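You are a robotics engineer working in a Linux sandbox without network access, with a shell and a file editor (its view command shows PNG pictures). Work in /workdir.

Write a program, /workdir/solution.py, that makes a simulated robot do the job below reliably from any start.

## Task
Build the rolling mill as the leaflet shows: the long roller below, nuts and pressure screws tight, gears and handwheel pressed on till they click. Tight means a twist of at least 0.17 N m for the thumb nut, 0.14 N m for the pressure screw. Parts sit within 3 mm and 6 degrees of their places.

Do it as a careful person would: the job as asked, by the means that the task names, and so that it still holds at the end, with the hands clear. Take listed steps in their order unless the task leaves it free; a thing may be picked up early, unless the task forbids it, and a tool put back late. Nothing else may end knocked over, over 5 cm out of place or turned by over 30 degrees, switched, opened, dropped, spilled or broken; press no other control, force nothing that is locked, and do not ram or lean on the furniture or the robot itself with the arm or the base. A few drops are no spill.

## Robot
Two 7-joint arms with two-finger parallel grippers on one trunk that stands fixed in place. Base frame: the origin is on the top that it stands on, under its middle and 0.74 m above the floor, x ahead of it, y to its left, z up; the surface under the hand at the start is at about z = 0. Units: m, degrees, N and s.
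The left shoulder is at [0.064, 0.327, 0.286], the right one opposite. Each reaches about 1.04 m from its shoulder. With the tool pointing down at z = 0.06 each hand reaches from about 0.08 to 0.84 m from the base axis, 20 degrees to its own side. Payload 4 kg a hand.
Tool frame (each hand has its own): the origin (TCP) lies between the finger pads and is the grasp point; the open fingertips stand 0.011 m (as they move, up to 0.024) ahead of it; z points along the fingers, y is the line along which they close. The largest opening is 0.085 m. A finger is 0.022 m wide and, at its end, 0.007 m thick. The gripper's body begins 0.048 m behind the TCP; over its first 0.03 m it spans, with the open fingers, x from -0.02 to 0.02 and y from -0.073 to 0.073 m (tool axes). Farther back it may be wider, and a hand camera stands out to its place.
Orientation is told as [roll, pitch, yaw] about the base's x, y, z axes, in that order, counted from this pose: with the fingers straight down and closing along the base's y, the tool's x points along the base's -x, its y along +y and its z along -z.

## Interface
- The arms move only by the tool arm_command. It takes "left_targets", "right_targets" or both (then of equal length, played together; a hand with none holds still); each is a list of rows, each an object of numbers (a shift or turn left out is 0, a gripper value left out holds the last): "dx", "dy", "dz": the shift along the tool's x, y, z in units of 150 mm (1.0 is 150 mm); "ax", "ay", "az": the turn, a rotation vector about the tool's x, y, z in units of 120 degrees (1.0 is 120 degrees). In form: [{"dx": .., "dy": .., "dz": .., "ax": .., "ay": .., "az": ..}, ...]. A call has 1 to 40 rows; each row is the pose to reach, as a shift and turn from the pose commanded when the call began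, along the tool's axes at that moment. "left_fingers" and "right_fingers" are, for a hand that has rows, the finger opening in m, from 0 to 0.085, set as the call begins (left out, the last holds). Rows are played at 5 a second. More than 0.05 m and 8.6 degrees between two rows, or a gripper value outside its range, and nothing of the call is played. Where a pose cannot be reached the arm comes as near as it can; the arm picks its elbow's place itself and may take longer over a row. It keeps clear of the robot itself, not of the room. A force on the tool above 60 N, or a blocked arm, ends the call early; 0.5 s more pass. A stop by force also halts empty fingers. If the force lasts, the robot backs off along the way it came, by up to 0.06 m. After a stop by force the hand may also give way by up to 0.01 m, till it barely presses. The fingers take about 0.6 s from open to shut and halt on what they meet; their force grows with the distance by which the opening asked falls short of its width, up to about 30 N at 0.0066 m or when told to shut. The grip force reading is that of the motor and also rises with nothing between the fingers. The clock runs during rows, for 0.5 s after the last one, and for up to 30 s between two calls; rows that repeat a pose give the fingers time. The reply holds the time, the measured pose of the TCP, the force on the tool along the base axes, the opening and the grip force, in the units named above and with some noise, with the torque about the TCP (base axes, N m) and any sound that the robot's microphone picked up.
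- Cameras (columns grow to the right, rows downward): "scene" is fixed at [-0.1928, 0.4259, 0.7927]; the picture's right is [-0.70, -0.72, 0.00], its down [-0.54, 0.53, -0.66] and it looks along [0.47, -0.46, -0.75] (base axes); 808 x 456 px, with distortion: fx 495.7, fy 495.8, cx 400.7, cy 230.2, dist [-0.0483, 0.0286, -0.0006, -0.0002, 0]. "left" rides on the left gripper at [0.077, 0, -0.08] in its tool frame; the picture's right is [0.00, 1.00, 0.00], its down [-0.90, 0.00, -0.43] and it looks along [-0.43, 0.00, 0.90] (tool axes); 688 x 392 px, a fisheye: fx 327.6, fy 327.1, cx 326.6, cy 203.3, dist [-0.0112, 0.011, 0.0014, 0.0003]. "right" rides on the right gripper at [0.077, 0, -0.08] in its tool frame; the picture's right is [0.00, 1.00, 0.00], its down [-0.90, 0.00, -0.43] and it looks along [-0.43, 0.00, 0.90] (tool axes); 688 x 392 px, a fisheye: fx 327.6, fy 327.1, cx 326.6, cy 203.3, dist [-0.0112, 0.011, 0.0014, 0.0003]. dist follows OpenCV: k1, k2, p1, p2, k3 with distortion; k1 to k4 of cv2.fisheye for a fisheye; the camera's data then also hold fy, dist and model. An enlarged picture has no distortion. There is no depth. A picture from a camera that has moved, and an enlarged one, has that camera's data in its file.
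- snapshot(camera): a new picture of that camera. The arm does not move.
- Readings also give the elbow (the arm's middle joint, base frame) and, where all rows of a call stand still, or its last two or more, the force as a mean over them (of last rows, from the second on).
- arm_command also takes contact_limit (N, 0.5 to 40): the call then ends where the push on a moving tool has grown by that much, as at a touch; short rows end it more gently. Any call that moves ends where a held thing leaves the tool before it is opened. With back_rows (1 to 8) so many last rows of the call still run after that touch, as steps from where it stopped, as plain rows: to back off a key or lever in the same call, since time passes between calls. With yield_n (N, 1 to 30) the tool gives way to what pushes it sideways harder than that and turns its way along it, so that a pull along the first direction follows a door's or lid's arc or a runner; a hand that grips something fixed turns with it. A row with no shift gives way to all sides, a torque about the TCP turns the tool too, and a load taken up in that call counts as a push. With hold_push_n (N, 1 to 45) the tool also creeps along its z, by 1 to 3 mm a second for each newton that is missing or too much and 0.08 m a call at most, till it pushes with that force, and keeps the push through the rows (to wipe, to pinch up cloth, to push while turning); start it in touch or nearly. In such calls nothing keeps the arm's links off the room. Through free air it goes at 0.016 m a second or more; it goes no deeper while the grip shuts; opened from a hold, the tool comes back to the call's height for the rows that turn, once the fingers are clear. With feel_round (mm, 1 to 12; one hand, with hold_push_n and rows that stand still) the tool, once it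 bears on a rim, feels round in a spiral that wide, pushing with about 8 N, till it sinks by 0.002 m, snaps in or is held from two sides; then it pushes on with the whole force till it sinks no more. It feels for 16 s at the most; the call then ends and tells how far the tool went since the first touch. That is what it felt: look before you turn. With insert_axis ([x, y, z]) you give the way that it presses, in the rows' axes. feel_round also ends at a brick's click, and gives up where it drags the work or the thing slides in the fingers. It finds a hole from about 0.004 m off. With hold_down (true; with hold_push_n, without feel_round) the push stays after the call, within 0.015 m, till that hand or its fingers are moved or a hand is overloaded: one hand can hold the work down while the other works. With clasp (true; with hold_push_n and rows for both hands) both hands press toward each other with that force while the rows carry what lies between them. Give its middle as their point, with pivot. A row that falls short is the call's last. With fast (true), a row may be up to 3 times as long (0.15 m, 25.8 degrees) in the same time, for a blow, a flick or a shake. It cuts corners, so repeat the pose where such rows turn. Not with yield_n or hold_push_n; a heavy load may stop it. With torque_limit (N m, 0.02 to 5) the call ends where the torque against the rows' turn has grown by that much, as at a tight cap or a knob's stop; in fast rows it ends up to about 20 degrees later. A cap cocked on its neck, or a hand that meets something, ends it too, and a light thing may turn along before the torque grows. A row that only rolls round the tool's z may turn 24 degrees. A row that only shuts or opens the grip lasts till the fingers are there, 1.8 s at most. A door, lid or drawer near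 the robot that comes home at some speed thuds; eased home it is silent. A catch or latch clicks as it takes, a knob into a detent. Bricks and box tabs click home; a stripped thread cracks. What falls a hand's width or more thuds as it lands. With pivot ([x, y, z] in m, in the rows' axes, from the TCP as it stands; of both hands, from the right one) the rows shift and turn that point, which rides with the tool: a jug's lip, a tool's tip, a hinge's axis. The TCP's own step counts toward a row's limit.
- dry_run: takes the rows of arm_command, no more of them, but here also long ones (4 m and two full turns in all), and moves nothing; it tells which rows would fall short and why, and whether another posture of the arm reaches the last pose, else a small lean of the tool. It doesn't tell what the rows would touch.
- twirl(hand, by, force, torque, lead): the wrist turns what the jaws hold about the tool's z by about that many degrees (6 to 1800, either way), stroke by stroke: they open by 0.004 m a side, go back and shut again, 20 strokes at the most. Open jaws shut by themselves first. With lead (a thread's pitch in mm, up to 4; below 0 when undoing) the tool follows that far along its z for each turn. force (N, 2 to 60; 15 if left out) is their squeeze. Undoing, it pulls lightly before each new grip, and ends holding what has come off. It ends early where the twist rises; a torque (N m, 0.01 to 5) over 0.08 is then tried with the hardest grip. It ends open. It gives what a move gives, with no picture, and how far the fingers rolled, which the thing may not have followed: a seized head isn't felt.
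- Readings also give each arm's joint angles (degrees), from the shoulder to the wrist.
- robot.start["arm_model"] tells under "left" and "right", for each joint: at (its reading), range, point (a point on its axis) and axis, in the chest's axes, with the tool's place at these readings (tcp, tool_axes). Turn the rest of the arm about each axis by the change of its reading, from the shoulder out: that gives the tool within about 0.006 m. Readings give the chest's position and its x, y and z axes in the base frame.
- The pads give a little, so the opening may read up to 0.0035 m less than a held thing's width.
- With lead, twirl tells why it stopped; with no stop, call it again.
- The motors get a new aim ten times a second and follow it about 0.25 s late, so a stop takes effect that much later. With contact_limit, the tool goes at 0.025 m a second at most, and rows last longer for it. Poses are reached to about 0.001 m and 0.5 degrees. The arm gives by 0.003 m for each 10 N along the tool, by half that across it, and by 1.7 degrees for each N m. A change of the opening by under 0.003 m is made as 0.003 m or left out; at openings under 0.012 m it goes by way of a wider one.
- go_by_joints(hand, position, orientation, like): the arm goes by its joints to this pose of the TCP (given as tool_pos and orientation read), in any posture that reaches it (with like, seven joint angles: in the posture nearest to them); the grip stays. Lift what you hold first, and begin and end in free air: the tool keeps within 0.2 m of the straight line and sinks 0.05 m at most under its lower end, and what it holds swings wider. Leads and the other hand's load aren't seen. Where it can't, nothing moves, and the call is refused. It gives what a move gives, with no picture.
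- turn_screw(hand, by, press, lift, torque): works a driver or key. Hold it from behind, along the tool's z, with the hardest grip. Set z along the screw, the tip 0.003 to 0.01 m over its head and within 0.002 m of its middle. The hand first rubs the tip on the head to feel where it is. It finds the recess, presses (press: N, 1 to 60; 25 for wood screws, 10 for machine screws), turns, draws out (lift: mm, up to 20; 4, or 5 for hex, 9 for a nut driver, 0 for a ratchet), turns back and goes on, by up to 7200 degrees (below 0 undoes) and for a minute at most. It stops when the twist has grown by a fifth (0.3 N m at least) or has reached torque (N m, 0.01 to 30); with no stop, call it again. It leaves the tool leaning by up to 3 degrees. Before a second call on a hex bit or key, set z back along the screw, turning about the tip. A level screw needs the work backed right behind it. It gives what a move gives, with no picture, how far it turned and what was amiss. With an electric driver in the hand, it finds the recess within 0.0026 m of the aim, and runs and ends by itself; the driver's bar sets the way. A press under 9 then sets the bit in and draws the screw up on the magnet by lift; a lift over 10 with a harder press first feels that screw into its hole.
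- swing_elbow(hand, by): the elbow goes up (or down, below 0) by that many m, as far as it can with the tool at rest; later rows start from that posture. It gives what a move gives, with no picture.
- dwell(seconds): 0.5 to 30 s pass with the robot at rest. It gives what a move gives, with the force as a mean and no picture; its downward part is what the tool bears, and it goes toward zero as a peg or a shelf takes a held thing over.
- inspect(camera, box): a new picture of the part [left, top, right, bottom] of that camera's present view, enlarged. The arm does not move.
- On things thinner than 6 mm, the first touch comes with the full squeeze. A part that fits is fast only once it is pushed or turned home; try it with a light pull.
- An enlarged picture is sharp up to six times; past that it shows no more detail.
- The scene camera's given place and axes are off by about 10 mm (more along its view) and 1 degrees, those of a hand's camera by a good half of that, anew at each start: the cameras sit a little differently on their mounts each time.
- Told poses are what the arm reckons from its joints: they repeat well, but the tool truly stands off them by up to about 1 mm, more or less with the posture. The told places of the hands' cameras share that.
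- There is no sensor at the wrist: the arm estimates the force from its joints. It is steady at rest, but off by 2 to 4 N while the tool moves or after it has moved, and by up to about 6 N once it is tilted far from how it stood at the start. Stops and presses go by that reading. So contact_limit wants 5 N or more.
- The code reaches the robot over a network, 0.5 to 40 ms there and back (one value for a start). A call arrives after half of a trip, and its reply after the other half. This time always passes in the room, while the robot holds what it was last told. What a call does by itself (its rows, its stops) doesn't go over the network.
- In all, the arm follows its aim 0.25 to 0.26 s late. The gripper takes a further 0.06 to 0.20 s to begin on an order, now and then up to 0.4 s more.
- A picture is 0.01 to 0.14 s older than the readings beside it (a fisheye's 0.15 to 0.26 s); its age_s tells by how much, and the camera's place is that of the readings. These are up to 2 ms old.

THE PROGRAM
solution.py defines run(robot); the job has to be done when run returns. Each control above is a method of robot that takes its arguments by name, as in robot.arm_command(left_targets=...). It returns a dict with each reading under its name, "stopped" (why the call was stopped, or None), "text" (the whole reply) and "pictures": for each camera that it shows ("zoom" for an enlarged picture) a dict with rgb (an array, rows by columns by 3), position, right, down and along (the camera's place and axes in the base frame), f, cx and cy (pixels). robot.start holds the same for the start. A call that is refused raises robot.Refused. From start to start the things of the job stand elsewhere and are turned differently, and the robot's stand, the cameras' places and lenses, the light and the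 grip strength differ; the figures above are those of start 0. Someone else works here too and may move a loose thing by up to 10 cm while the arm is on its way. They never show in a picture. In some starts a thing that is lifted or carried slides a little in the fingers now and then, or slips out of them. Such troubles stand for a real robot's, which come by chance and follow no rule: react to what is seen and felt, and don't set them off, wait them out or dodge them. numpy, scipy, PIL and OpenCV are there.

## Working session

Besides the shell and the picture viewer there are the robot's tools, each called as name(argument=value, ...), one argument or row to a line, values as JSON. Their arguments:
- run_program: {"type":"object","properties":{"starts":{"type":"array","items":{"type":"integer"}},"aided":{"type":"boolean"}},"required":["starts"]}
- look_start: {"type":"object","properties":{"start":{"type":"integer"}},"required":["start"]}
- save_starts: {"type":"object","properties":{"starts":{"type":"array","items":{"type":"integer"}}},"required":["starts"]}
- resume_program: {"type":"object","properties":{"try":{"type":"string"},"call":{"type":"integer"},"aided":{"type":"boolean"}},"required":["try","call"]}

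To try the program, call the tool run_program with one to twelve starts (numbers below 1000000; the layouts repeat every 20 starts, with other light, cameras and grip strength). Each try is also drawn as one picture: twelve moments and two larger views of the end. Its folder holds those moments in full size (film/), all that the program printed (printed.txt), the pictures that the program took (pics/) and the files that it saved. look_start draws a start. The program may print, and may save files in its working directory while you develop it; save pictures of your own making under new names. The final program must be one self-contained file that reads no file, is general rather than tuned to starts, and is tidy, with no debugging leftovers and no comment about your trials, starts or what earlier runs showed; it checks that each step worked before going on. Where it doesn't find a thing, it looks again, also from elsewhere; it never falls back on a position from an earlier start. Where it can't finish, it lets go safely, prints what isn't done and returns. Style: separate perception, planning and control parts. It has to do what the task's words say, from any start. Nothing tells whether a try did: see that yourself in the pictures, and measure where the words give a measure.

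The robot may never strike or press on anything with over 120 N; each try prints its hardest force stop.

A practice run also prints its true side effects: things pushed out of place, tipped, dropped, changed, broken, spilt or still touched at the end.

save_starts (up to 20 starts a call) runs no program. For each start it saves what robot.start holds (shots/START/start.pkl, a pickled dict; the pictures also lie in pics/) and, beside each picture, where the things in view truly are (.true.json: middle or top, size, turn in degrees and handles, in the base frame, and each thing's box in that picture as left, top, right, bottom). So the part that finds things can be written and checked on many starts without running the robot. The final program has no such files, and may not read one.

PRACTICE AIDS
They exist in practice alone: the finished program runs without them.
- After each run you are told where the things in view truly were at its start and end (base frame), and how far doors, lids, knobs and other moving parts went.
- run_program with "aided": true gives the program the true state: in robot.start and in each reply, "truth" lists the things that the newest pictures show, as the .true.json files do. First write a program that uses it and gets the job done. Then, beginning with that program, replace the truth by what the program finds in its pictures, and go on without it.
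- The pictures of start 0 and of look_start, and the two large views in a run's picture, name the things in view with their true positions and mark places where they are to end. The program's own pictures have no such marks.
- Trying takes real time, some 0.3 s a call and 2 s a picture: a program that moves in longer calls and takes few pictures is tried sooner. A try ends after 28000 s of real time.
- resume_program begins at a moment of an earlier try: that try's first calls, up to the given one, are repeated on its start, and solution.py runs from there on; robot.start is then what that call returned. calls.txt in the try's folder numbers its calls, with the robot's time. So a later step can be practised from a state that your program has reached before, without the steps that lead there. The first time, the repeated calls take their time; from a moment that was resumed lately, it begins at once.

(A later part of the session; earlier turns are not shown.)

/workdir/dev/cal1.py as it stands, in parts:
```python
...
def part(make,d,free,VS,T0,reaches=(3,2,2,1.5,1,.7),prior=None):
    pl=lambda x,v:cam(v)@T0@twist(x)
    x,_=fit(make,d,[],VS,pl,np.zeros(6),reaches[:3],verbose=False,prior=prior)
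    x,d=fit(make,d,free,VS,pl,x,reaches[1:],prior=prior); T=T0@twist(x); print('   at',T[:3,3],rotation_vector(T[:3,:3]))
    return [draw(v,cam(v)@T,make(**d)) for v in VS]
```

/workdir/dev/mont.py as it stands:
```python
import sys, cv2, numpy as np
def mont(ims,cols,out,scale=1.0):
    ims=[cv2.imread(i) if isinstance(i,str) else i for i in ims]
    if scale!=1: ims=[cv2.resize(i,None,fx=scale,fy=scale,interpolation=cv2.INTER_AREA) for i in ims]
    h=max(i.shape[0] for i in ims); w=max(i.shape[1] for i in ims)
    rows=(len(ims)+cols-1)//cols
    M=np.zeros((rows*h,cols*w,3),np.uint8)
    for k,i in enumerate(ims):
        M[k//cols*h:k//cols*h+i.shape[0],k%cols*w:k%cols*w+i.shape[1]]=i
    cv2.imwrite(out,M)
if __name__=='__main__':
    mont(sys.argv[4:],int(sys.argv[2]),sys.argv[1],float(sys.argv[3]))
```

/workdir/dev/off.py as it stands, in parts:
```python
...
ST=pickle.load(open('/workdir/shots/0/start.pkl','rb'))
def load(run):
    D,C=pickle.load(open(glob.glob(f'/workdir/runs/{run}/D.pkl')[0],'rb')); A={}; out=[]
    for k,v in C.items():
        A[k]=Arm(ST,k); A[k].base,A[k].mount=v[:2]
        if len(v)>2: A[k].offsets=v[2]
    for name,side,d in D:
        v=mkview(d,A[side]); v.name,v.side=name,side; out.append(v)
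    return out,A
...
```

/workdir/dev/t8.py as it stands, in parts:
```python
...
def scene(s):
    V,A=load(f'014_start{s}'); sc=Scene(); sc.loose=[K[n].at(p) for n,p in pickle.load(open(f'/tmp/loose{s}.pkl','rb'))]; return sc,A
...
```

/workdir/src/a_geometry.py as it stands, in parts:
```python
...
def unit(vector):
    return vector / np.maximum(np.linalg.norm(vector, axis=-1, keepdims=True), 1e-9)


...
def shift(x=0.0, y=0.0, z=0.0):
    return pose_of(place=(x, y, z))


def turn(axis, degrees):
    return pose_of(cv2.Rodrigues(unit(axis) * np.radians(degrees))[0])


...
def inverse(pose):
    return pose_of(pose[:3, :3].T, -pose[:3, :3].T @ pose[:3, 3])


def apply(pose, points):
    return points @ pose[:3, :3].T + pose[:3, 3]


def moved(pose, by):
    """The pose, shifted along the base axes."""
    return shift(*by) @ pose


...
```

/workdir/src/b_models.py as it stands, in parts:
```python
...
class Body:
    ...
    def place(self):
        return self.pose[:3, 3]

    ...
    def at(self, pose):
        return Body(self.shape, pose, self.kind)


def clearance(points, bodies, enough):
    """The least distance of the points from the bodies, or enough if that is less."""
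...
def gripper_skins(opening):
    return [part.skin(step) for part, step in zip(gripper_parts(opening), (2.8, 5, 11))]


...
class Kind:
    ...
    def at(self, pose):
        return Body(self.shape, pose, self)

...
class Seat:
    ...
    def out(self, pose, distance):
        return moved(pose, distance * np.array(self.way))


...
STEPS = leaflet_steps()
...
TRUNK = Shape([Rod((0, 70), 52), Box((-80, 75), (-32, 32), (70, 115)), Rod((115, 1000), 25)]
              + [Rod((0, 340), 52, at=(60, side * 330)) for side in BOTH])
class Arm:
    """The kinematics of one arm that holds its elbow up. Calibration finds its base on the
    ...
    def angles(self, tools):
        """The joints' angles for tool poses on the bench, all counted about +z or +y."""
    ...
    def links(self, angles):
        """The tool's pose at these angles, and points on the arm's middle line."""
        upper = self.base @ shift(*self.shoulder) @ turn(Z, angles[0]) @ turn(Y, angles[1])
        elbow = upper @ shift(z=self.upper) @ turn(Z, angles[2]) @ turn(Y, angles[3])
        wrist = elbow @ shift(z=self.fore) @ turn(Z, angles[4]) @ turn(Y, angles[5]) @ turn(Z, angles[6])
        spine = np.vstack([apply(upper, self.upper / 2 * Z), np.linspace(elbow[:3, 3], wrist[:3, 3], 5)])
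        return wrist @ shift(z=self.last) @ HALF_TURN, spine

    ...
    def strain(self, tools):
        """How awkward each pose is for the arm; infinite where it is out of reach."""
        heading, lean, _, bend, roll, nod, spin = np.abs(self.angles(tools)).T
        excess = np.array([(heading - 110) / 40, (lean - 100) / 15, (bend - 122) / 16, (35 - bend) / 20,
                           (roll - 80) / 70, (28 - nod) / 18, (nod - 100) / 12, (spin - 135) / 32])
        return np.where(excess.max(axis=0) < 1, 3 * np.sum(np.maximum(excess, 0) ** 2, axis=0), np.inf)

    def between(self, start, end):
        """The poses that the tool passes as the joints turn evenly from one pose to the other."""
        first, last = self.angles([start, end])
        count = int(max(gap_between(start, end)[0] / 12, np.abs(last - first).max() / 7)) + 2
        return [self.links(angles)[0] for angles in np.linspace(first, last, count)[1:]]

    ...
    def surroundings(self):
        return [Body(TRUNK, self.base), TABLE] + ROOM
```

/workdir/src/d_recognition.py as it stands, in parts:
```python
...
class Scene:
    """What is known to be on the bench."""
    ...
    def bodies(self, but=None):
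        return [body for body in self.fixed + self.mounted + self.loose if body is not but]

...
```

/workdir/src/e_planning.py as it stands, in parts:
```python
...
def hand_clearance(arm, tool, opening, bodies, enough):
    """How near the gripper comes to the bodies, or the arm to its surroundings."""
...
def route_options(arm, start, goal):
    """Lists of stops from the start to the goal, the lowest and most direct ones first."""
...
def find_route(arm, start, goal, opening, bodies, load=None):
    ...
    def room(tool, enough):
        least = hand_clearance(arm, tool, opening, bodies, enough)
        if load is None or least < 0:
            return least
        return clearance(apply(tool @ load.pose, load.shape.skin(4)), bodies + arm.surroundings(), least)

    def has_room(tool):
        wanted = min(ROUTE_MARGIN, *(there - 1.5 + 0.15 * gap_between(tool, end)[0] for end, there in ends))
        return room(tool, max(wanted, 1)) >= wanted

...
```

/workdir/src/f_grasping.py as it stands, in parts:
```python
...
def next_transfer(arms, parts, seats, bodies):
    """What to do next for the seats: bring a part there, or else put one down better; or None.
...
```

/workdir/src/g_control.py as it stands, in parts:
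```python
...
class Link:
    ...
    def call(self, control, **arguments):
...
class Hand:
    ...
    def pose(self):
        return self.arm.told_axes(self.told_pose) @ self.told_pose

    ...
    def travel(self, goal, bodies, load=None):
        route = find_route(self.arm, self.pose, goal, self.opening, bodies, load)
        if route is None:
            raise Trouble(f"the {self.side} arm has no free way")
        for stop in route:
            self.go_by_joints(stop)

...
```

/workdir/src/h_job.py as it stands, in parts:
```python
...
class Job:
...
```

```bash
cd /workdir && cat dev/build.py dev/spy.py dev/x3.py dev/off.py dev/t7.py dev/t8.py dev/x2.py
```

```text
"""build.py [--resume state.pkl] [extra files]: concatenates src (and extras) to solution.py"""
import sys,glob,base64,pickle
a=sys.argv[1:]; res=''
if a and a[0]=='--resume':
    raw=open(a[1],'rb').read(); res=base64.b64encode(raw).decode(); print('resume at call',pickle.loads(raw)['n']); a=a[2:]
parts=[open(f).read() for f in sorted(glob.glob('/workdir/src/*.py'))]+([f'\nRESUME = {res!r}\n'] if a else [])+[open(f).read() for f in a]
open('/workdir/solution.py','w').write(''.join(parts))


# ---- development harness ----
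import pickle as _pk, time as _tm, base64 as _b64, traceback as _tb, sys as _sys
np.set_printoptions(precision=2, suppress=True, linewidth=200)
_log = None; _n = [0]; _job = [None]
def say(*a):
    global _log
    if _log is None: _log = open('log.txt', 'w')
    print(*a, file=_log, flush=True)
def _show(p): return f"{p[:3,3]}{rotation_vector(p[:3,:3]).round(1)}"
_KINDS = {st.kind.name: st.kind for step in STEPS for st in step}
_call = Link.call
def _spy_call(self, control, **kw):
    try: r = _call(self, control, **kw)
    except Trouble as e: say('REFUSED', e); raise
    _n[0] += 1; job = _job[0]
    side = kw.get('hand') or kw.get('camera') or ('left' if 'left_targets' in kw else 'right')
    h = job.left if side == 'left' else job.right
    if control == 'inspect' or (control == 'arm_command' and len(kw[side + '_targets']) == 1 and len(kw) == 1): return r
    who = []; f = _sys._getframe(1)
    while f and len(who) < 3:
        if f.f_code.co_name not in ('follow', 'wrapped', '<genexpr>', '<listcomp>'): who.append(f.f_code.co_name)
        f = f.f_back
    opts = {k: (round(v, 4) if isinstance(v, float) else v) for k, v in kw.items() if not k.endswith('targets') and k not in ('hand', 'position', 'orientation', 'like')}
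    extra = [l for l in r['text'].split('\n') if not l.startswith(('time_s', 'left_', 'right_', 'chest'))]
    say(f"  #{_n[0]} {r['time_s']:.0f}s {side[0].upper()} {'<'.join(who)} {opts or ''} at {h.pose[:3,3]} F{h.reading('ft_force').round(0)} o{h.opening:.1f}", ('STOP ' + str(r['stopped'])) if r['stopped'] else '', ' / '.join(x for x in extra if x.strip())[:400])
    return r
Link.call = _spy_call
def _draw(view, bodies, others, name):
    im = view.rgb[:, :, ::-1].copy()
    for b in bodies:
        o = Outline(view, b, [x for x in others if x is not b])
        for u in view.project(apply(b.pose, o.points)): cv2.circle(im, tuple(int(a) for a in u * 16), 14, (255, 255, 0), -1, cv2.LINE_AA, 4)
    cv2.imwrite(f'v{_n[0]:04d}_{name}.jpg', im)
def _wrap(name, after):
    inner = globals()[name]
    def wrapped(*a, **k):
        t = _tm.process_time(); r = inner(*a, **k); after(r, _tm.process_time() - t, *a, **k); return r
    globals()[name] = wrapped
def _a(r, t, load, view, others):
    say('in hand', load.kind.name, 'share %.2f' % r[1], 'change', (r[0].place - load.place), rotation_vector(r[0].pose[:3, :3] @ load.pose[:3, :3].T))
    b = r[0].at(view.tool @ r[0].pose); _draw(view, [b, FRAME], others + [b], 'hand')
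_wrap('seen_in_hand', _a)
_wrap('mill_shift', lambda r, t, view, others: say('mill shift', _show(r)))
def _a(r, t, body, views, others):
    say('followed', body.kind.name, len(views), None if r is None else ('%.2f' % agreement(r, views, others), r.place - body.place, rotation_vector(r.pose[:3, :3] @ body.pose[:3, :3].T)))
    if len(views) <= 2:
        for k, v in enumerate(views): _draw(v, [r or body], others, f'follow{k}')
_wrap('followed', _a)
def _a(tr, t, arms, parts, seats, bodies):
    say('PLAN', seats[0].name, '%.0fs' % t, None if tr is None else '-> %s c%.1f w%d lean %d/%d drop %g from %s grip %s' % (tr.putting.seat.name, tr.cost, tr.taking.grip.width, angle_between(tr.taking.tool[:3, 2], -Z), angle_between(tr.putting.tool[:3, 2], -Z), tr.putting.drop, tr.part.place.round(), inverse(tr.taking.grip.pose)[:3, 3]))
_wrap('next_transfer', _a)
_wrap('find_bench', lambda r, t, v: say('bench', _show(r[0]), r[1]))
_wrap('calibrate', lambda r, t, arm, views: say('calibrated', r, len(views), _show(inverse(arm.base))))
_wrap('find_parts', lambda r, t, views, missing, known, h: say('found %.0fs' % t, len(views), 'views; of', {k.name: v for k, v in missing.items()}, [(b.kind.name[:7], b.place.round().tolist(), round(angle_between(b.pose[:3, 2], Z)), round(float(agreement(b, views_of(b, views, known), known)), 2)) for b in r]))
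def _save(job):
    st = dict(n=_n[0], arms=[(h.arm.base, h.arm.mount, h.arm.offsets) for h in job.hands], hand=job.hand.side, lens=[({k: (v if k != 'rgb' else v.shape) for k, v in h.lens.items()}, h.camera) for h in job.hands],
              start={k: v for k, v in job.link.robot.start.items() if k in ('arm_model', 'chest position')},
              loose=[(b.kind.name, b.pose) for b in job.scene.loose], mounted=[(b.kind.name, b.pose) for b in job.scene.mounted])
    _pk.dump(st, open(f'state{len(st["mounted"]):02d}.pkl', 'wb')); say('CHECKPOINT', len(st['mounted']), 'call', _n[0])
_mount = Job.mount
def _spy_mount(self, seat):
    _save(self); return _mount(self, seat)
Job.mount = _spy_mount
_init = Job.__init__
def _spy_init(self, robot):
    _job[0] = self
    if not RESUME: return _init(self, robot)
    st = _pk.loads(_b64.b64decode(RESUME)); _n[0] = st['n']
    for k, v in st['start'].items(): robot.start[k] = v
    robot.start['pictures'] = {s: {**l, 'rgb': np.zeros(l['rgb'], np.uint8)} for s, (l, _) in zip(('left', 'right'), st['lens'])}
    _init(self, robot)
    for h, a, (_, cam) in zip(self.hands, st['arms'], st['lens']): h.arm.base, h.arm.mount, h.arm.offsets = a; h.camera = cam
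    self.hand = self.left if st['hand'] == 'left' else self.right
    self.scene.loose = [_KINDS[n].at(p) for n, p in st['loose']]; self.scene.mounted = [_KINDS[n].at(p) for n, p in st['mounted']]
    self.get_ready = lambda: None
    self.mount = lambda seat: None if any(b.kind is seat.kind and np.linalg.norm(b.place - seat.pose[:3, 3]) < 6 for b in self.scene.mounted) else Job.mount(self, seat)
Job.__init__ = _spy_init
_run = run
def run(robot):
    try: _run(robot)
    except Exception: say(_tb.format_exc())
_m2 = Job.mount
def _stop_at(self, seat):
    if seat.kind is NUT: _save(self); raise Trouble('stop')
    return _m2(self, seat)
Job.mount = _stop_at
import sys,glob,pickle,time,json
sys.path.insert(0,'/workdir/dev')
exec(''.join(open(f).read() for f in sorted(glob.glob('/workdir/src/*.py'))))
from mont import mont
np.set_printoptions(precision=2,suppress=True,linewidth=170)
def mkview(d,cal):
    t=d['told']; pic=dict(rgb=cv2.imdecode(d['rgb'],1),f=d['f'],cx=d['c'][0],cy=d['c'][1],right=t[:3,0],down=t[:3,1],along=t[:3,2],position=t[:3,3]/1000)
    return View(pic,cal,d['tool'],d['opening'])
ST=pickle.load(open('/workdir/shots/0/start.pkl','rb'))
def load(run):
    D,C=pickle.load(open(glob.glob(f'/workdir/runs/{run}/D.pkl')[0],'rb')); A={}; out=[]
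    for k,v in C.items():
        A[k]=Arm(ST,k); A[k].base,A[k].mount=v[:2]
        if len(v)>2: A[k].offsets=v[2]
    for name,side,d in D:
        v=mkview(d,A[side]); v.name,v.side=name,side; out.append(v)
    return out,A
def draw(v,bodies,others=(),col=(0,255,255),im=None,r=16):
    im=v.rgb[:,:,::-1].copy() if im is None else im
    for b in bodies:
        o=Outline(v,b,[x for x in others if x is not b])
        for u in v.project(apply(b.pose,o.points)): cv2.circle(im,tuple(int(a) for a in u*16),r,col,-1,cv2.LINE_AA,4)
    return im
def show(p): return f"{p[:3,3]} {rotation_vector(p[:3,:3])}"
def truth(s):
    things={}
    for f in glob.glob(f'/workdir/shots/{s%20}/**/*.true.json',recursive=True):
        for t in json.load(open(f))['things']: things[(t['name'],tuple(t['centre']))]=t
    return list(things.values())
from off import *
for s in map(int,sys.argv[1:]):
    V,A=load(f'014_start{s}'); T=[v for v in V if v.name=='tile']; t0=time.time()
    try: L=pickle.load(open(f'/tmp/loose{s}.pkl','rb'))
    except Exception:
        sc=Scene(); sc.loose=parts_in_holders(); sc.update(T,[Body(TRUNK,A['left'].base)]+ROOM); L=[(b.kind.name,b.pose) for b in sc.loose]; pickle.dump(L,open(f'/tmp/loose{s}.pkl','wb')); print('survey',round(time.time()-t0),sc.missing)
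    K={st.kind.name:st.kind for step in STEPS for st in step}
    sc=Scene(); sc.loose=[K[n].at(p) for n,p in L]; cur=A['right']; out=[]
    for step in STEPS:
        for seat in step:
            for i in range(4):
                t0=time.time(); tr=next_transfer([(a,0 if a is cur else 1.5) for a in A.values()],[b for b in sc.loose if b.kind is seat.kind],[seat],sc.bodies())
                if tr is None: out.append(f'NONE {seat.name}'); break
                cur=tr.arm; sc.loose.remove(tr.part); b=seat.kind.at(tr.putting.pose)
                out.append('%s>%s %s c%.1f w%d l%d/%d d%g %.0fs'%(seat.name[:7],tr.putting.seat.name[:4] if tr.putting.seat is not seat else '','L' if cur is A['left'] else 'R',tr.cost,tr.taking.grip.width,angle_between(tr.taking.tool[:3,2],-Z),angle_between(tr.putting.tool[:3,2],-Z),tr.putting.drop,time.time()-t0))
                if tr.putting.seat is seat: sc.mounted.append(b); break
                sc.loose.append(b)
    print(s,' | '.join(out),flush=True)
from off import *
K={st.kind.name:st.kind for step in STEPS for st in step}
def scene(s):
    V,A=load(f'014_start{s}'); sc=Scene(); sc.loose=[K[n].at(p) for n,p in pickle.load(open(f'/tmp/loose{s}.pkl','rb'))]; return sc,A
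def why(arm,tool,op,bodies):
    r=[]
    for nm,skin in zip('fkr',gripper_skins(round(op))):
        for b in bodies+arm.surroundings():
            c=clearance(apply(tool,skin),[b],20)
            if c<(3,4,7)['fkr'.index(nm)] or (b.shape is TRUNK and c<15): r.append((nm,b.kind.name if b.kind else b.place.round().tolist(),round(c,1)))
    return r, round(clearance(arm.links(arm.angles([tool])[0])[1],arm.surroundings(),200)), arm.strain([tool]).round(1), arm.angles([tool]).round()
if __name__=='__main__':
    sc,A=scene(2)
    for side in A:
        for seat in STEPS[0]:
            g=[g for g in grips_of(SHORT_BLOCK) if g.is_axial and g.width<23]
            for sy in seat.kind.symmetries:
                print(side,seat.pose[1,3],why(A[side],seat.out(seat.pose@sy,5)@g[0].pose,31,sc.bodies()))
    print([(g.pose[2,3].round(1),g.cost) for g in g])
    for k in K.values(): print(k.name,len(grips_of(k)))


def run(robot):
    np.set_printoptions(precision=1, suppress=True, linewidth=200)
    link = Link(robot); L, R = Hand(link, 'left'), Hand(link, 'right')
    def P(x, y, z, yaw): return shift(x, y, z) @ turn(Z, yaw) @ STRAIGHT_DOWN
    R.park()
    g = P(325, -50, 200, 90); L.come_out(g); cmd = [g]
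    def rel(ways, hold=1, **k):
        rows = []
        for w in list(ways) + [ways[-1]] * hold:
            d = cmd[0][:3, :3].T @ np.array(w, float) / 150; rows.append(dict(dx=d[0], dy=d[1], dz=d[2]))
        link.call('arm_command', left_targets=rows, **k); cmd[0] = moved(cmd[0], ways[-1])
        return L.pose[:3, 3] - cmd[0][:3, 3]
    print(rel([(0, 0, -20), (0, 0, -40)]))
    for ax in (X, Y, Z):
        E = np.array([rel([ax * s]) for s in [0.3] * 5 + [-0.3] * 7 + [1, 1, -1, -1, 3, -3]])
        print(E.T)
    print('descents')
    for step in (1, 3, 10):
        rel([(0, 0, 30)])
        print(step, [rel([(0, 0, -k * step) for k in range(1, 1 + max(1, 10 // step))]) for _ in range(3)], L.reading('ft_force'))
    rel([(0, 0, 30)])
    print('limit', [rel([(0, 0, -10)], contact_limit=6) for _ in range(3)], L.reading('ft_force'))
    for k in range(3): link.call('dwell', seconds=1.5); print(L.pose[:3, 3] - cmd[0][:3, 3])
```

```bash
cd /workdir && ls runs/015_start12 | head -50; ls runs/015_start12/film | head; cut -c1-230 runs/015_start12/log.txt | sed -n '60,140p'
```

```text
calls.txt
film
film.png
log.txt
pics
printed.txt
solution.py
state00.pkl
state01.pkl
v0113_follow0.jpg
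v0113_follow1.jpg
v0122_hand.jpg
v0125_hand.jpg
v0143_follow0.jpg
v0143_follow1.jpg
00_0s.png
01_23s.png
02_36s.png
03_61s.png
04_77s.png
05_98s.png
06_114s.png
07_142s.png
08_173s.png
09_232s.png
  #117 242s R slide<take<mount  at [-70.31 102.95  95.71] F[-0. -0. -1.] o22.7  right joints allow a turn about the tool's z of: [220.0, -210.0]
  #118 244s R go_by_joints<travel<put  at [-70.19 102.87 220.53] F[-2. -1. -0.] o22.7  
  #119 248s R go_by_joints<travel<put  at [  0.15 -41.87 220.1 ] F[ 0. -1. -2.] o22.7  
  #120 249s R go_by_joints<travel<put  at [ -0.22 -41.78 169.69] F[1. 0. 0.] o22.7  
in hand short bearing block share 0.86 change [-0.05  0.23  0.08] [ 0.05  0.67 -0.04]
mill shift [ 0.22 -0.16  0.01][ 0.  0. -0.]
  #123 252s R slide<put<mount {'contact_limit': 7.0} at [ -0.   -41.29 143.18] F[-2.  1.  0.] o22.7  right joints allow a turn about the tool's z of: [180.0, -290.0]
in hand short bearing block share 0.89 change [-0.04 -0.24  0.41] [-0.02 -0.49 -0.08]
mill shift [0.43 0.04 0.  ][-0.  0.  0.]
  #126 255s R settle<enter<put  at [  1.1  -42.39 140.18] F[-1. -2. -1.] o22.7  right joints allow a turn about the tool's z of: [180.0, -290.0]
  #127 256s R settle<enter<put  at [  0.5  -41.19 140.18] F[0. 0. 0.] o22.7  right joints allow a turn about the tool's z of: [180.0, -290.0]
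  #128 258s R settle<enter<put  at [  0.8  -41.89 141.08] F[-0. -1.  1.] o22.7  right joints allow a turn about the tool's z of: [180.0, -290.0]
  #129 259s R settle<enter<put  at [  0.8  -41.99 140.08] F[-1. -1.  1.] o22.7  right joints allow a turn about the tool's z of: [180.0, -290.0]
  #130 261s R settle<enter<put  at [  1.   -41.19 140.68] F[-0.  0. -1.] o22.7  right joints allow a turn about the tool's z of: [180.0, -290.0]
  #131 262s R settle<enter<put  at [  0.1  -41.79 140.38] F[ 1. -2.  1.] o22.7  right joints allow a turn about the tool's z of: [180.0, -290.0]
  #132 264s R slide<enter<put {'contact_limit': 5} at [  0.7  -41.79 135.18] F[-1. -1.  1.] o22.7  right joints allow a turn about the tool's z of: [180.0, -290.0]
  #133 271s R slide<put<mount {'contact_limit': 7.0} at [  0.64 -41.81  79.16] F[ 0. -1. -0.] o22.7  right joints allow a turn about the tool's z of: [180.0, -290.0]
  #134 272s R set_opening<put<mount {'right_fingers': 0.0308} at [  0.44 -41.91  79.66] F[-0. -0.  0.] o30.2  right joints allow a turn about the tool's z of: [180.0, -290.0]
  #135 275s R slide<put<mount  at [  0.77 -41.38 181.29] F[-1.  0. -0.] o30.2  right joints allow a turn about the tool's z of: [180.0, -290.0]
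CHECKPOINT 1 call 135
PLAN lower bearing block 50s -> free place c13.2 w33 lean 45/45 drop 1 from [-95. 271.  19.] grip [-0.    0.   26.22]
  #136 307s R set_opening<take<mount {'right_fingers': 0.0446} at [  0.67 -41.38 180.99] F[-1.  1. -0.] o44.3  right joints allow a turn about the tool's z of: [180.0, -290.0]
  #137 311s R go_by_joints<travel<look_from  at [-84.15 243.16 124.46] F[-0. -1.  0.] o44.3  
  #140 316s R go_by_joints<travel<take  at [-89.26 247.93 108.62] F[ 3. -1.  2.] o44.3  
  #141 320s R go_by_joints<travel<take  at [-94.48 251.92  92.59] F[-0.  1.  2.] o44.3  
followed short bearing block 2 ('0.94', array([ 0.09, -0.27,  0.94]), array([-0.  , -0.  , -0.12]))
  #144 323s R slide<take<mount {'contact_limit': 7.0} at [-95.74 252.23  60.39] F[-1.  1.  4.] o44.3  right joints allow a turn about the tool's z of: [200.0, -180.0]
  #145 325s R slide<take<mount {'contact_limit': 7.0} at [-94.22 251.32  38.79] F[1. 1. 3.] o44.3  right joints allow a turn about the tool's z of: [200.0, -190.0]
  #146 327s R set_opening<take<mount {'right_fingers': 0.0246} at [-94.32 251.22  38.58] F[0. 0. 4.] o33.8  right joints allow a turn about the tool's z of: [200.0, -190.0]
  #147 329s R slide<take<mount  at [-93.89 251.32  94.39] F[-1.  0.  3.] o33.8  right joints allow a turn about the tool's z of: [200.0, -220.0]
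REFUSED go_by_joints was refused: it found no way there; nothing moved
Traceback (most recent call last):
  File "solution.py", line 1433, in call
    reply = getattr(self.robot, control)(**arguments)
Refused: it found no way there; nothing moved

The above exception was the direct cause of the following exception:

Traceback (most recent call last):
  File "solution.py", line 1783, in run
    try: _run(robot)
         ~~~~^^^^^^^
  File "solution.py", line 1699, in run
    job.mount(seat)
    ~~~~~~~~~^^^^^^
  File "solution.py", line 1788, in _stop_at
    return _m2(self, seat)
  File "solution.py", line 1765, in _spy_mount
    _save(self); return _mount(self, seat)
                        ~~~~~~^^^^^^^^^^^^
  File "solution.py", line 1686, in mount
    self.put(self.take(transfer), transfer.putting)
    ~~~~~~~~^^^^^^^^^^^^^^^^^^^^^^^^^^^^^^^^^^^^^^^
  File "solution.py", line 1664, in put
    hand.travel(seat.out(seated, seat.clear), self.scene.bodies(), load)
    ~~~~~~~~~~~^^^^^^^^^^^^^^^^^^^^^^^^^^^^^^^^^^^^^^^^^^^^^^^^^^^^^^^^^
  File "solution.py", line 1519, in travel
    self.go_by_joints(stop)
    ~~~~~~~~~~~~~~~~~^^^^^^
  File "solution.py", line 1505, in go_by_joints
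    reply = self.link.call("go_by_joints", hand=self.side, position=(told[:3, 3] / 1000).tolist(),
  File "solution.py", line 1716, in _spy_call
    try: r = _call(self, control, **kw)
             ~~~~~^^^^^^^^^^^^^^^^^^^^^
  File "solution.py", line 1435, in call
    raise Trouble(f"{control} was refused: {refusal}") from refusal
<run_path>.Trouble: go_by_joints was refused: it found no way there; nothing moved
```

View /workdir/start0/pics/000_scene.png

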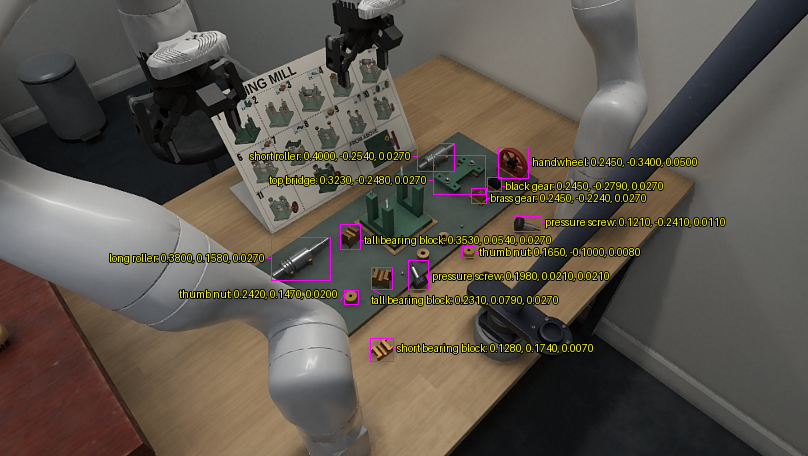

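```bash
cd /workdir && cut -c1-200 runs/015_start0/log.txt | grep -v '^  #' | head -20; cut -c1-200 runs/015_start0/log.txt | grep '^  #' | tail -12;  cut -c1-400 runs/015_start4/log.txt | grep -v '^  #' | head -8; cut -c1-200 runs/015_start4/log.txt | grep '^  #' | tail -5
cat > dev/st.py <<'E'
from off import *
K={st.kind.name:st.kind for step in STEPS for st in step}
def state(path):
    st=pickle.load(open(path,'rb')); A={}
    for s,a in zip(('left','right'),st['arms']):
        A[s]=Arm(ST,s); A[s].base,A[s].mount,A[s].offsets=a
    sc=Scene(); sc.loose=[K[n].at(p) for n,p in st['loose']]; sc.mounted=[K[n].at(p) for n,p in st['mounted']]
    return sc,A
def why(arm,tool,op,bodies):
    r=[]
    for nm,skin in zip('fkr',gripper_skins(round(op))):
        for b in bodies+arm.surroundings():
            c=clearance(apply(tool,skin),[b],30)
            if c<(14,15,18)['fkr'.index(nm)] or (b.shape is TRUNK and c<26): r.append((nm,b.kind.name if b.kind else b.place.round().tolist(),round(c,1)))
    return r, round(clearance(arm.links(arm.angles([tool])[0])[1],arm.surroundings(),200)), arm.strain([tool]).round(1), arm.angles([tool]).round()
E
```

```text
bench [325.64 -44.66   0.  ][0. 0. 0.] 0.63549453
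calibrated 8 8 [325.41 -47.66  -0.01][0. 0. 0.]
calibrated 8 8 [326.09 -48.7    0.06][-0.   0.  -0.2]
followed long roller 4 ('0.60', array([ 0.12,  0.12, -0.89]), array([ 0.  , -0.  , -0.08]))
followed short roller 4 ('0.64', array([ 0.23,  0.28, -0.51]), array([-0.  ,  0.  ,  0.15]))
followed top bridge 4 ('0.85', array([-0.09,  0.28, -0.21]), array([ 0.  ,  0.  , -0.05]))
followed brass gear 4 ('0.71', array([-0.79,  0.76, -0.47]), array([-1.03, -0.  , -0.96]))
followed black gear 4 ('0.72', array([-0.56,  0.31, -0.61]), array([ 0.39, -0.  , -0.19]))
followed handwheel 4 ('0.62', array([-0.07, -0.05,  0.65]), array([0.  , 0.  , 0.02]))
found 32s 16 views; of {'short bearing block': 4, 'tall bearing block': 2, 'thumb nut': 2, 'pressure screw': 2} [('tall be', [-94.0, 127.0, 27.0], 0, 0.87), ('tall be', [28.0, 102.0, 27.0], 0, 0.84), 
CHECKPOINT 0 call 104
PLAN lower bearing block 2s -> lower bearing block c3.5 w22 lean 0/0 drop 5 from [-13. 322.  19.] grip [ 0.    0.   21.54]
followed short bearing block 2 ('0.93', array([-0.04, -0.49, -0.83]), array([-0.  ,  0.  ,  0.04]))
Traceback (most recent call last):
  File "solution.py", line 1783, in run
    try: _run(robot)
         ~~~~^^^^^^^
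  File "solution.py", line 1699, in run
    job.mount(seat)
    ~~~~~~~~~^^^^^^
bench [330.49  46.26   0.  ][0. 0. 0.] 0.67304736
calibrated 8 8 [324.79  51.98   0.18][0. 0. 0.]
calibrated 8 8 [325.47  51.17  -0.31][0.  0.  0.1]
followed long roller 4 ('0.57', array([ 0.49,  0.45, -0.34]), array([ 0., -0., -0.]))
followed short roller 4 ('0.58', array([-0.71,  0.52, -0.13]), array([ 0. , -0. , -0.1]))
followed top bridge 4 ('0.77', array([-0.62,  0.88, -0.13]), array([-0.  ,  0.  , -0.03]))
followed brass gear 4 ('0.70', array([ 0.04,  1.09, -0.16]), array([-0.44, -0.  , -1.14]))
followed black gear 4 ('0.65', array([-1.03,  1.93,  0.2 ]), array([2.08, 0.  , 0.62]))
  #109 226s R go_by_joints<travel<take  at [-44.72 142.82  95.9 ] F[-0. -1. -1.] o33.5  
  #112 230s R slide<take<mount {'contact_limit': 7.0} at [-44.59 142.19  63.01] F[0. 1. 2.] o33.5  right joints allow a turn about the tool's z of: [310.0, -110.0]
  #113 232s R slide<take<mount {'contact_limit': 7.0} at [-44.47 142.67  41.42] F[0. 1. 1.] o33.5  right joints allow a turn about the tool's z of: [320.0, -110.0]
  #114 234s R set_opening<take<mount {'right_fingers': 0.0138} at [-44.67 142.67  41.42] F[-0.  0.  1.] o22.7  right joints allow a turn about the tool's z of: [320.0, -110.0]
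  #115 235s R slide<take<mount  at [-44.81 141.72  96.4 ] F[-0.  0. -2.] o22.7  right joints allow a turn about the tool's z of: [310.0, -110.0]
```

```bash
cd /workdir/dev && cat > u1.py <<'E'
from st import *
for run in ('015_start0','015_start4'):
    sc,A=state(f'../runs/{run}/state00.pkl'); seat=STEPS[0][0]
    tr=next_transfer([(A['right'],0)],[b for b in sc.loose if b.kind is seat.kind],[seat],sc.bodies())
    sc.loose.remove(tr.part); arm=tr.arm
    load=tr.part.at(inverse(tr.taking.grip.pose)); start=moved(tr.taking.tool,55*Z); goal=seat.out(tr.putting.pose@inverse(load.pose),seat.clear)
    print(arm.angles([start,goal]).round(), arm.strain([start,goal]))
    for stops in route_options(arm,start,goal):
        print([s[:3,3].round() for s in stops], arm.strain(stops))
        for a,b in zip([start]+stops,stops):
            T=arm.between(a,b)
            print('   ',[round(min(hand_clearance(arm,t,23,sc.bodies(),20),clearance(apply(t@load.pose,load.shape.skin(4)),sc.bodies()+arm.surroundings(),20))) for t in T], max(np.linalg.norm(np.cross(t[:3, 3] - a[:3, 3], unit(b[:3, 3] - a[:3, 3]))) for t in T).round())
E
python u1.py
```

```text
[[ 67.  58.   0.  51.   0.  71. -82.]
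 [ 42.  17.   0. 115.   0.  48.  42.]] [0. 0.]
[array([  0., -42., 170.])] [0.]
    [20, 20, 20, 20, 20, 20, 20, 20, 20, 20, 20, 20, 20, 20, 20, 20, 20, 20, 20, 20, 20, 20, 20, 20, 20, 20, 20, 20, 16, 12, 13] 50.0
[array([ -7., 140., 133.]), array([  0., -42., 170.])] [0. 0.]
    [20, 20, 20, 20, 20, 20, 20, 20, 20, 20, 20, 20, 20, 20, 20, 20] 12.0
    [20, 20, 20, 20, 20, 15, 13, 10, 9, 13, 19, 20, 19, 14, 10, 13] 13.0
[array([-13., 322., 110.]), array([  0., -42., 170.])] [0. 0.]
    [20, 20] 0.0
    [20, 20, 20, 20, 20, 20, 20, 20, 20, 20, 20, 20, 20, 20, 20, 20, 20, 20, 20, 20, 20, 20, 20, 20, 20, 20, 20, 20, 17, 12, 13] 50.0
[array([-13., 322., 110.]), array([ -7., 140., 140.]), array([  0., -42., 170.])] [0. 0. 0.]
    [20, 20] 0.0
    [20, 20, 20, 20, 20, 20, 20, 20, 20, 20, 20, 20, 20, 20, 20, 20] 12.0
    [20, 20, 20, 20, 20, 19, 15, 10, 10, 14, 20, 20, 20, 14, 11, 13] 12.0
[array([-13., 322., 145.]), array([  0., -42., 170.])] [0. 0.]
    [20, 20, 20, 20, 20] 1.0
    [20, 20, 20, 20, 20, 20, 20, 20, 20, 20, 20, 20, 20, 20, 20, 20, 20, 20, 20, 20, 20, 20, 20, 20, 20, 20, 20, 20, 18, 13, 13] 49.0
[array([-13., 322., 145.]), array([ -7., 140., 158.]), array([  0., -42., 170.])] [0. 0. 0.]
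    [20, 20, 20, 20, 20] 1.0
    [20, 20, 20, 20, 20, 20, 20, 20, 20, 20, 20, 20, 20, 20, 20, 20] 12.0
    [20, 20, 20, 20, 20, 20, 17, 13, 13, 18, 20, 20, 20, 15, 12, 13] 12.0
[array([-13., 322., 180.]), array([  0., -42., 180.]), array([  0., -42., 170.])] [0. 0. 0.]
    [20, 20, 20, 20, 20, 20, 20, 20] 2.0
    [20, 20, 20, 20, 20, 20, 20, 20, 20, 20, 20, 20, 20, 20, 20, 20, 20, 20, 20, 20, 20, 20, 20, 20, 20, 20, 20, 20, 20, 20, 20] 50.0
    [13] 0.0
[array([-13., 322., 180.]), array([ -7., 140., 180.]), array([  0., -42., 180.]), array([  0., -42., 170.])] [0. 0. 0. 0.]
    [20, 20, 20, 20, 20, 20, 20, 20] 2.0
    [20, 20, 20, 20, 20, 20, 20, 20, 20, 20, 20, 20, 20, 20, 20, 20] 12.0
    [20, 20, 20, 20, 20, 20, 20, 20, 20, 20, 20, 20, 20, 20, 20, 20] 12.0
    [13] 0.0
[array([-13., 322., 220.]), array([  0., -42., 220.]), array([  0., -42., 170.])] [0. 0. 0.]
    [20, 20, 20, 20, 20, 20, 20, 20, 20, 20, 20] 4.0
    [20, 20, 20, 20, 20, 20, 20, 20, 20, 20, 20, 20, 20, 20, 20, 20, 20, 20, 20, 20, 20, 20, 20, 20, 20, 20, 20, 20, 20, 20, 20] 53.0
    [20, 20, 20, 20, 13] 1.0
[array([-13., 322., 220.]), array([ -7., 140., 220.]), array([  0., -42., 220.]), array([  0., -42., 170.])] [0. 0. 0. 0.]
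    [20, 20, 20, 20, 20, 20, 20, 20, 20, 20, 20] 4.0
    [20, 20, 20, 20, 20, 20, 20, 20, 20, 20, 20, 20, 20, 20, 20, 20] 14.0
    [20, 20, 20, 20, 20, 20, 20, 20, 20, 20, 20, 20, 20, 20, 20, 20] 12.0
    [20, 20, 20, 20, 13] 1.0
[array([-13., 322., 260.]), array([  0., -42., 260.]), array([  0., -42., 170.])] [0.37 0.   0.  ]
    [20, 20, 20, 20, 20, 20, 20, 20, 20, 20, 20, 20, 20, 20] 8.0
    [20, 20, 20, 20, 20, 20, 20, 20, 20, 20, 20, 20, 20, 20, 20, 20, 20, 20, 20, 20, 20, 20, 20, 20, 20, 20, 20, 20, 20, 20, 20] 56.0
    [20, 20, 20, 20, 20, 20, 20, 13] 3.0
[array([-13., 322., 260.]), array([ -7., 140., 260.]), array([  0., -42., 260.]), array([  0., -42., 170.])] [0.37 0.   0.   0.  ]
    [20, 20, 20, 20, 20, 20, 20, 20, 20, 20, 20, 20, 20, 20] 8.0
    [20, 20, 20, 20, 20, 20, 20, 20, 20, 20, 20, 20, 20, 20, 20, 20] 16.0
    [20, 20, 20, 20, 20, 20, 20, 20, 20, 20, 20, 20, 20, 20, 20, 20] 12.0
    [20, 20, 20, 20, 20, 20, 20, 13] 3.0
[array([-13., 322., 320.]), array([  0., -42., 320.]), array([  0., -42., 170.])] [inf  0.  0.]
    [20, 20, 20, 20, 20, 20, 20, 20, 20, 20, 20, 20, 20, 20, 20, 20, 20, 20, 20] 24.0
    [20, 20, 20, 20, 20, 20, 20, 20, 20, 20, 20, 20, 20, 20, 20, 20, 20, 20, 20, 20, 20, 20, 20, 20, 20, 20, 20, 20, 20, 20, 20] 73.0
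    [20, 20, 20, 20, 20, 20, 20, 20, 20, 20, 20, 20, 13] 9.0
[array([-13., 322., 320.]), array([ -7., 140., 320.]), array([  0., -42., 320.]), array([  0., -42., 170.])] [inf  0.  0.  0.]
    [20, 20, 20, 20, 20, 20, 20, 20, 20, 20, 20, 20, 20, 20, 20, 20, 20, 20, 20] 24.0
    [20, 20, 20, 20, 20, 20, 20, 20, 20, 20, 20, 20, 20, 20, 20, 20] 25.0
    [20, 20, 20, 20, 20, 20, 20, 20, 20, 20, 20, 20, 20, 20, 20, 20] 13.0
    [20, 20, 20, 20, 20, 20, 20, 20, 20, 20, 20, 20, 13] 9.0
[array([-13., 322., 400.]), array([  0., -42., 400.]), array([  0., -42., 170.])] [inf  0.  0.]
    [20, 20, 20, 20, 20, 20, 20, 20, 20, 20, 20, 20, 20, 20, 20, 20, 20, 20, 20, 20, 20, 20, 20, 20, 20, 20] 38.0
    [20, 20, 20, 20, 20, 20, 20, 20, 20, 20, 20, 20, 20, 20, 20, 20, 20, 20, 20, 20, 20, 20, 20, 20, 20, 20, 20, 20, 20, 20, 20] 50.0
    [20, 20, 20, 20, 20, 20, 20, 20, 20, 20, 20, 20, 20, 20, 20, 20, 20, 20, 20, 13] 20.0
[array([-13., 322., 400.]), array([ -7., 140., 400.]), array([  0., -42., 400.]), array([  0., -42., 170.])] [inf  0.  0.  0.]
    [20, 20, 20, 20, 20, 20, 20, 20, 20, 20, 20, 20, 20, 20, 20, 20, 20, 20, 20, 20, 20, 20, 20, 20, 20, 20] 38.0
    [20, 20, 20, 20, 20, 20, 20, 20, 20, 20, 20, 20, 20, 20, 20, 20] 23.0
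    [20, 20, 20, 20, 20, 20, 20, 20, 20, 20, 20, 20, 20, 20, 20, 20] 13.0
    [20, 20, 20, 20, 20, 20, 20, 20, 20, 20, 20, 20, 20, 20, 20, 20, 20, 20, 20, 13] 20.0
[array([-13., 322., 220.]), array([-20.,   0., 220.]), array([  0., -42., 220.]), array([  0., -42., 170.])] [0. 0. 0. 0.]
    [20, 20, 20, 20, 20, 20, 20, 20, 20, 20, 20] 4.0
    [20, 20, 20, 20, 20, 20, 20, 20, 20, 20, 20, 20, 20, 20, 20, 20, 20, 20, 20, 20, 20, 20, 20, 20, 20, 20, 20] 39.0
    [20, 20, 20, 20, 20, 20, 20, 20, 20, 20] 1.0
    [20, 20, 20, 20, 13] 1.0
[array([-13., 322., 300.]), array([-20.,   0., 300.]), array([  0., -42., 300.]), array([  0., -42., 170.])] [inf  0.  0.  0.]
    [20, 20, 20, 20, 20, 20, 20, 20, 20, 20, 20, 20, 20, 20, 20, 20, 20, 20] 17.0
    [20, 20, 20, 20, 20, 20, 20, 20, 20, 20, 20, 20, 20, 20, 20, 20, 20, 20, 20, 20, 20, 20, 20, 20, 20, 20, 20] 51.0
    [20, 20, 20, 20, 20, 20, 20, 20, 20, 20] 1.0
    [20, 20, 20, 20, 20, 20, 20, 20, 20, 20, 13] 6.0
[array([-13., 322., 380.]), array([-20.,   0., 380.]), array([  0., -42., 380.]), array([  0., -42., 170.])] [inf  0.  0.  0.]
    [20, 20, 20, 20, 20, 20, 20, 20, 20, 20, 20, 20, 20, 20, 20, 20, 20, 20, 20, 20, 20, 20, 20, 20] 29.0
    [20, 20, 20, 20, 20, 20, 20, 20, 20, 20, 20, 20, 20, 20, 20, 20, 20, 20, 20, 20, 20, 20, 20, 20, 20, 20, 20] 44.0
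    [20, 20, 20, 20, 20, 20, 20, 20, 20, 20] 1.0
    [20, 20, 20, 20, 20, 20, 20, 20, 20, 20, 20, 20, 20, 20, 20, 20, 20, 13] 17.0
[[ 67.  46.   0.  77.   0.  57. -98.]
 [ 52.  25.   0. 102.   0.  53.  52.]] [0. 0.]
[array([  0., -42., 170.])] [0.]
    [20, 20, 20, 20, 20, 20, 17, 10, 3, -3, -3, -2, -2, 1, 4, 11, 19, 19, 14, 11, 9, 13] 14.0
[array([-22.,  50., 133.]), array([  0., -42., 170.])] [0. 0.]
    [20, 20, 20, 20, 20, 20, 16, 8, 1, -3, -5] 3.0
    [-1, -2, -2, 3, 8, 17, 18, 14, 11, 9, 13] 3.0
[array([-45., 142., 110.]), array([  0., -42., 170.])] [0. 0.]
    [20, 20] 0.0
    [20, 20, 20, 20, 20, 20, 17, 10, 3, 0, -3, -2, -2, 1, 8, 13, 20, 20, 15, 11, 10, 13] 13.0
[array([-45., 142., 110.]), array([-22.,  50., 140.]), array([  0., -42., 170.])] [0. 0. 0.]
    [20, 20] 0.0
    [20, 20, 20, 20, 20, 20, 16, 8, 1, 0, -2] 3.0
    [-2, -2, -2, 3, 11, 18, 20, 15, 11, 10, 13] 3.0
[array([-45., 142., 145.]), array([  0., -42., 170.])] [0. 0.]
    [20, 20, 20, 20, 20] 1.0
    [20, 20, 20, 20, 20, 20, 20, 14, 7, 1, 2, 4, 6, 10, 14, 19, 20, 20, 18, 13, 11, 13] 13.0
[array([-45., 142., 145.]), array([-22.,  50., 158.]), array([  0., -42., 170.])] [0. 0. 0.]
    [20, 20, 20, 20, 20] 1.0
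    [20, 20, 20, 20, 20, 20, 20, 15, 8, 1, -1] 3.0
    [0, 2, 3, 9, 15, 20, 20, 18, 13, 11, 13] 3.0
[array([-45., 142., 180.]), array([  0., -42., 180.]), array([  0., -42., 170.])] [0. 0. 0.]
    [20, 20, 20, 20, 20, 20, 20, 20] 2.0
    [20, 20, 20, 20, 20, 20, 20, 20, 20, 20, 20, 20, 20, 20, 20, 20, 20, 20, 20, 20, 20, 20] 13.0
    [13] 0.0
[array([-45., 142., 180.]), array([-22.,  50., 180.]), array([  0., -42., 180.]), array([  0., -42., 170.])] [0. 0. 0. 0.]
    [20, 20, 20, 20, 20, 20, 20, 20] 2.0
    [20, 20, 20, 20, 20, 20, 20, 20, 20, 20, 20] 3.0
    [20, 20, 20, 20, 20, 20, 20, 20, 20, 20, 20] 3.0
    [13] 0.0
[array([-45., 142., 220.]), array([  0., -42., 220.]), array([  0., -42., 170.])] [0. 0. 0.]
    [20, 20, 20, 20, 20, 20, 20, 20, 20, 20, 20] 4.0
    [20, 20, 20, 20, 20, 20, 20, 20, 20, 20, 20, 20, 20, 20, 20, 20, 20, 20, 20, 20, 20, 20] 13.0
    [20, 20, 20, 20, 13] 1.0
[array([-45., 142., 220.]), array([-22.,  50., 220.]), array([  0., -42., 220.]), array([  0., -42., 170.])] [0. 0. 0. 0.]
    [20, 20, 20, 20, 20, 20, 20, 20, 20, 20, 20] 4.0
    [20, 20, 20, 20, 20, 20, 20, 20, 20, 20, 20] 3.0
    [20, 20, 20, 20, 20, 20, 20, 20, 20, 20, 20] 3.0
    [20, 20, 20, 20, 13] 1.0
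[array([-45., 142., 260.]), array([  0., -42., 260.]), array([  0., -42., 170.])] [0. 0. 0.]
    [20, 20, 20, 20, 20, 20, 20, 20, 20, 20, 20, 20, 20, 20] 7.0
    [20, 20, 20, 20, 20, 20, 20, 20, 20, 20, 20, 20, 20, 20, 20, 20, 20, 20, 20, 20, 20, 20] 13.0
    [20, 20, 20, 20, 20, 20, 20, 13] 3.0
[array([-45., 142., 260.]), array([-22.,  50., 260.]), array([  0., -42., 260.]), array([  0., -42., 170.])] [0. 0. 0. 0.]
    [20, 20, 20, 20, 20, 20, 20, 20, 20, 20, 20, 20, 20, 20] 7.0
    [20, 20, 20, 20, 20, 20, 20, 20, 20, 20, 20] 3.0
    [20, 20, 20, 20, 20, 20, 20, 20, 20, 20, 20] 3.0
    [20, 20, 20, 20, 20, 20, 20, 13] 3.0
[array([-45., 142., 320.]), array([  0., -42., 320.]), array([  0., -42., 170.])] [0. 0. 0.]
    [20, 20, 20, 20, 20, 20, 20, 20, 20, 20, 20, 20, 20, 20, 20, 20, 20, 20, 20] 14.0
    [20, 20, 20, 20, 20, 20, 20, 20, 20, 20, 20, 20, 20, 20, 20, 20, 20, 20, 20, 20, 20, 20] 14.0
    [20, 20, 20, 20, 20, 20, 20, 20, 20, 20, 20, 20, 13] 8.0
[array([-45., 142., 320.]), array([-22.,  50., 320.]), array([  0., -42., 320.]), array([  0., -42., 170.])] [0. 0. 0. 0.]
    [20, 20, 20, 20, 20, 20, 20, 20, 20, 20, 20, 20, 20, 20, 20, 20, 20, 20, 20] 14.0
    [20, 20, 20, 20, 20, 20, 20, 20, 20, 20, 20] 4.0
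    [20, 20, 20, 20, 20, 20, 20, 20, 20, 20, 20] 3.0
    [20, 20, 20, 20, 20, 20, 20, 20, 20, 20, 20, 20, 13] 8.0
[array([-45., 142., 400.]), array([  0., -42., 400.]), array([  0., -42., 170.])] [1.63 0.   0.  ]
    [20, 20, 20, 20, 20, 20, 20, 20, 20, 20, 20, 20, 20, 20, 20, 20, 20, 20, 20, 20, 20, 20, 20, 20, 20, 20] 32.0
    [20, 20, 20, 20, 20, 20, 20, 20, 20, 20, 20, 20, 20, 20, 20, 20, 20, 20, 20, 20, 20, 20] 17.0
    [20, 20, 20, 20, 20, 20, 20, 20, 20, 20, 20, 20, 20, 20, 20, 20, 20, 20, 20, 13] 19.0
[array([-45., 142., 400.]), array([-22.,  50., 400.]), array([  0., -42., 400.]), array([  0., -42., 170.])] [1.63 0.   0.   0.  ]
    [20, 20, 20, 20, 20, 20, 20, 20, 20, 20, 20, 20, 20, 20, 20, 20, 20, 20, 20, 20, 20, 20, 20, 20, 20, 20] 32.0
    [20, 20, 20, 20, 20, 20, 20, 20, 20, 20, 20] 5.0
    [20, 20, 20, 20, 20, 20, 20, 20, 20, 20, 20] 3.0
    [20, 20, 20, 20, 20, 20, 20, 20, 20, 20, 20, 20, 20, 20, 20, 20, 20, 20, 20, 13] 19.0
[array([-45., 142., 220.]), array([-20.,   0., 220.]), array([  0., -42., 220.]), array([  0., -42., 170.])] [0. 0. 0. 0.]
    [20, 20, 20, 20, 20, 20, 20, 20, 20, 20, 20] 4.0
    [20, 20, 20, 20, 20, 20, 20, 20, 20, 20, 20, 20, 20] 7.0
    [20, 20, 20, 20, 20, 20, 20, 20, 20, 20, 20, 20] 1.0
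    [20, 20, 20, 20, 13] 1.0
[array([-45., 142., 300.]), array([-20.,   0., 300.]), array([  0., -42., 300.]), array([  0., -42., 170.])] [0. 0. 0. 0.]
    [20, 20, 20, 20, 20, 20, 20, 20, 20, 20, 20, 20, 20, 20, 20, 20, 20, 20] 12.0
    [20, 20, 20, 20, 20, 20, 20, 20, 20, 20, 20, 20, 20] 8.0
    [20, 20, 20, 20, 20, 20, 20, 20, 20, 20, 20, 20] 1.0
    [20, 20, 20, 20, 20, 20, 20, 20, 20, 20, 13] 6.0
[array([-45., 142., 380.]), array([-20.,   0., 380.]), array([  0., -42., 380.]), array([  0., -42., 170.])] [0.28 0.   0.   0.  ]
    [20, 20, 20, 20, 20, 20, 20, 20, 20, 20, 20, 20, 20, 20, 20, 20, 20, 20, 20, 20, 20, 20, 20, 20] 26.0
    [20, 20, 20, 20, 20, 20, 20, 20, 20, 20, 20, 20, 20] 10.0
    [20, 20, 20, 20, 20, 20, 20, 20, 20, 20, 20, 20] 1.0
    [20, 20, 20, 20, 20, 20, 20, 20, 20, 20, 20, 20, 20, 20, 20, 20, 20, 13] 15.0
```

```bash
cd /workdir && python - <<'E'
import re
p='src/e_planning.py'; s=open(p).read()
s=s.replace("return room(tool, max(wanted, 1)) >= wanted","return room(tool, max(wanted, 0) + 1) >= wanted")
open(p,'w').write(s)
p='dev/spy.py'; s=open(p).read()
s=s.replace("if not l.startswith(('time_s', 'left_', 'right_', 'chest'))]","if not l.startswith(('time_s', 'left_', 'right_', 'chest')) and 'joints allow a turn' not in l]")
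open(p,'w').write(s)
E
cat > dev/x4.py <<'E'
def _run(robot):
    job = Job(robot); h = job.hand; link = job.link
    for P, yaw in (((0, -42, 190), 0), ((-23, 42, 190), 90)):
        g = shift(*P) @ turn(Z, yaw) @ STRAIGHT_DOWN
        h.travel(g, job.scene.bodies()); cmd = [g]
        print('after joints', h.pose[:3, 3] - g[:3, 3])
        def rel(ways, hold=1, **k):
            rows = []
            for w in list(ways) + [ways[-1]] * hold:
                d = cmd[0][:3, :3].T @ np.array(w, float) / 150; rows.append(dict(dx=d[0], dy=d[1], dz=d[2]))
            link.call('arm_command', right_targets=rows, **k); cmd[0] = moved(cmd[0], ways[-1])
            return h.pose[:3, 3] - cmd[0][:3, 3]
        for name, step, n in (('slow', 1, 8), ('fast', 4, 2), ('short', 1, 3)):
            E = []
            for k in range(7):
                rel([(0, 0, step * n)])
                E.append(rel([(0, 0, -j * step) for j in range(1, n + 1)]))
            print(name); print(np.array(E).T)
        rel([(0, 0, 16)]); print('steps of 2'); print(np.array([rel([(0, 0, -1), (0, 0, -2)], hold=0) for k in range(10)]).T)
        rel([(0, 0, 20)]); print('steps of 2 with limit'); print(np.array([rel([(0, 0, -1), (0, 0, -2)], hold=0, contact_limit=7) for k in range(10)]).T)
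E
python dev/build.py --resume runs/015_start12/state00.pkl dev/spy.py dev/x4.py; tail -3 runs/015_start12/calls.txt | cut -c1-200
```

```text
resume at call 103
145 325.4 s arm_command
146 327.2 s arm_command
147 328.9 s arm_command
```

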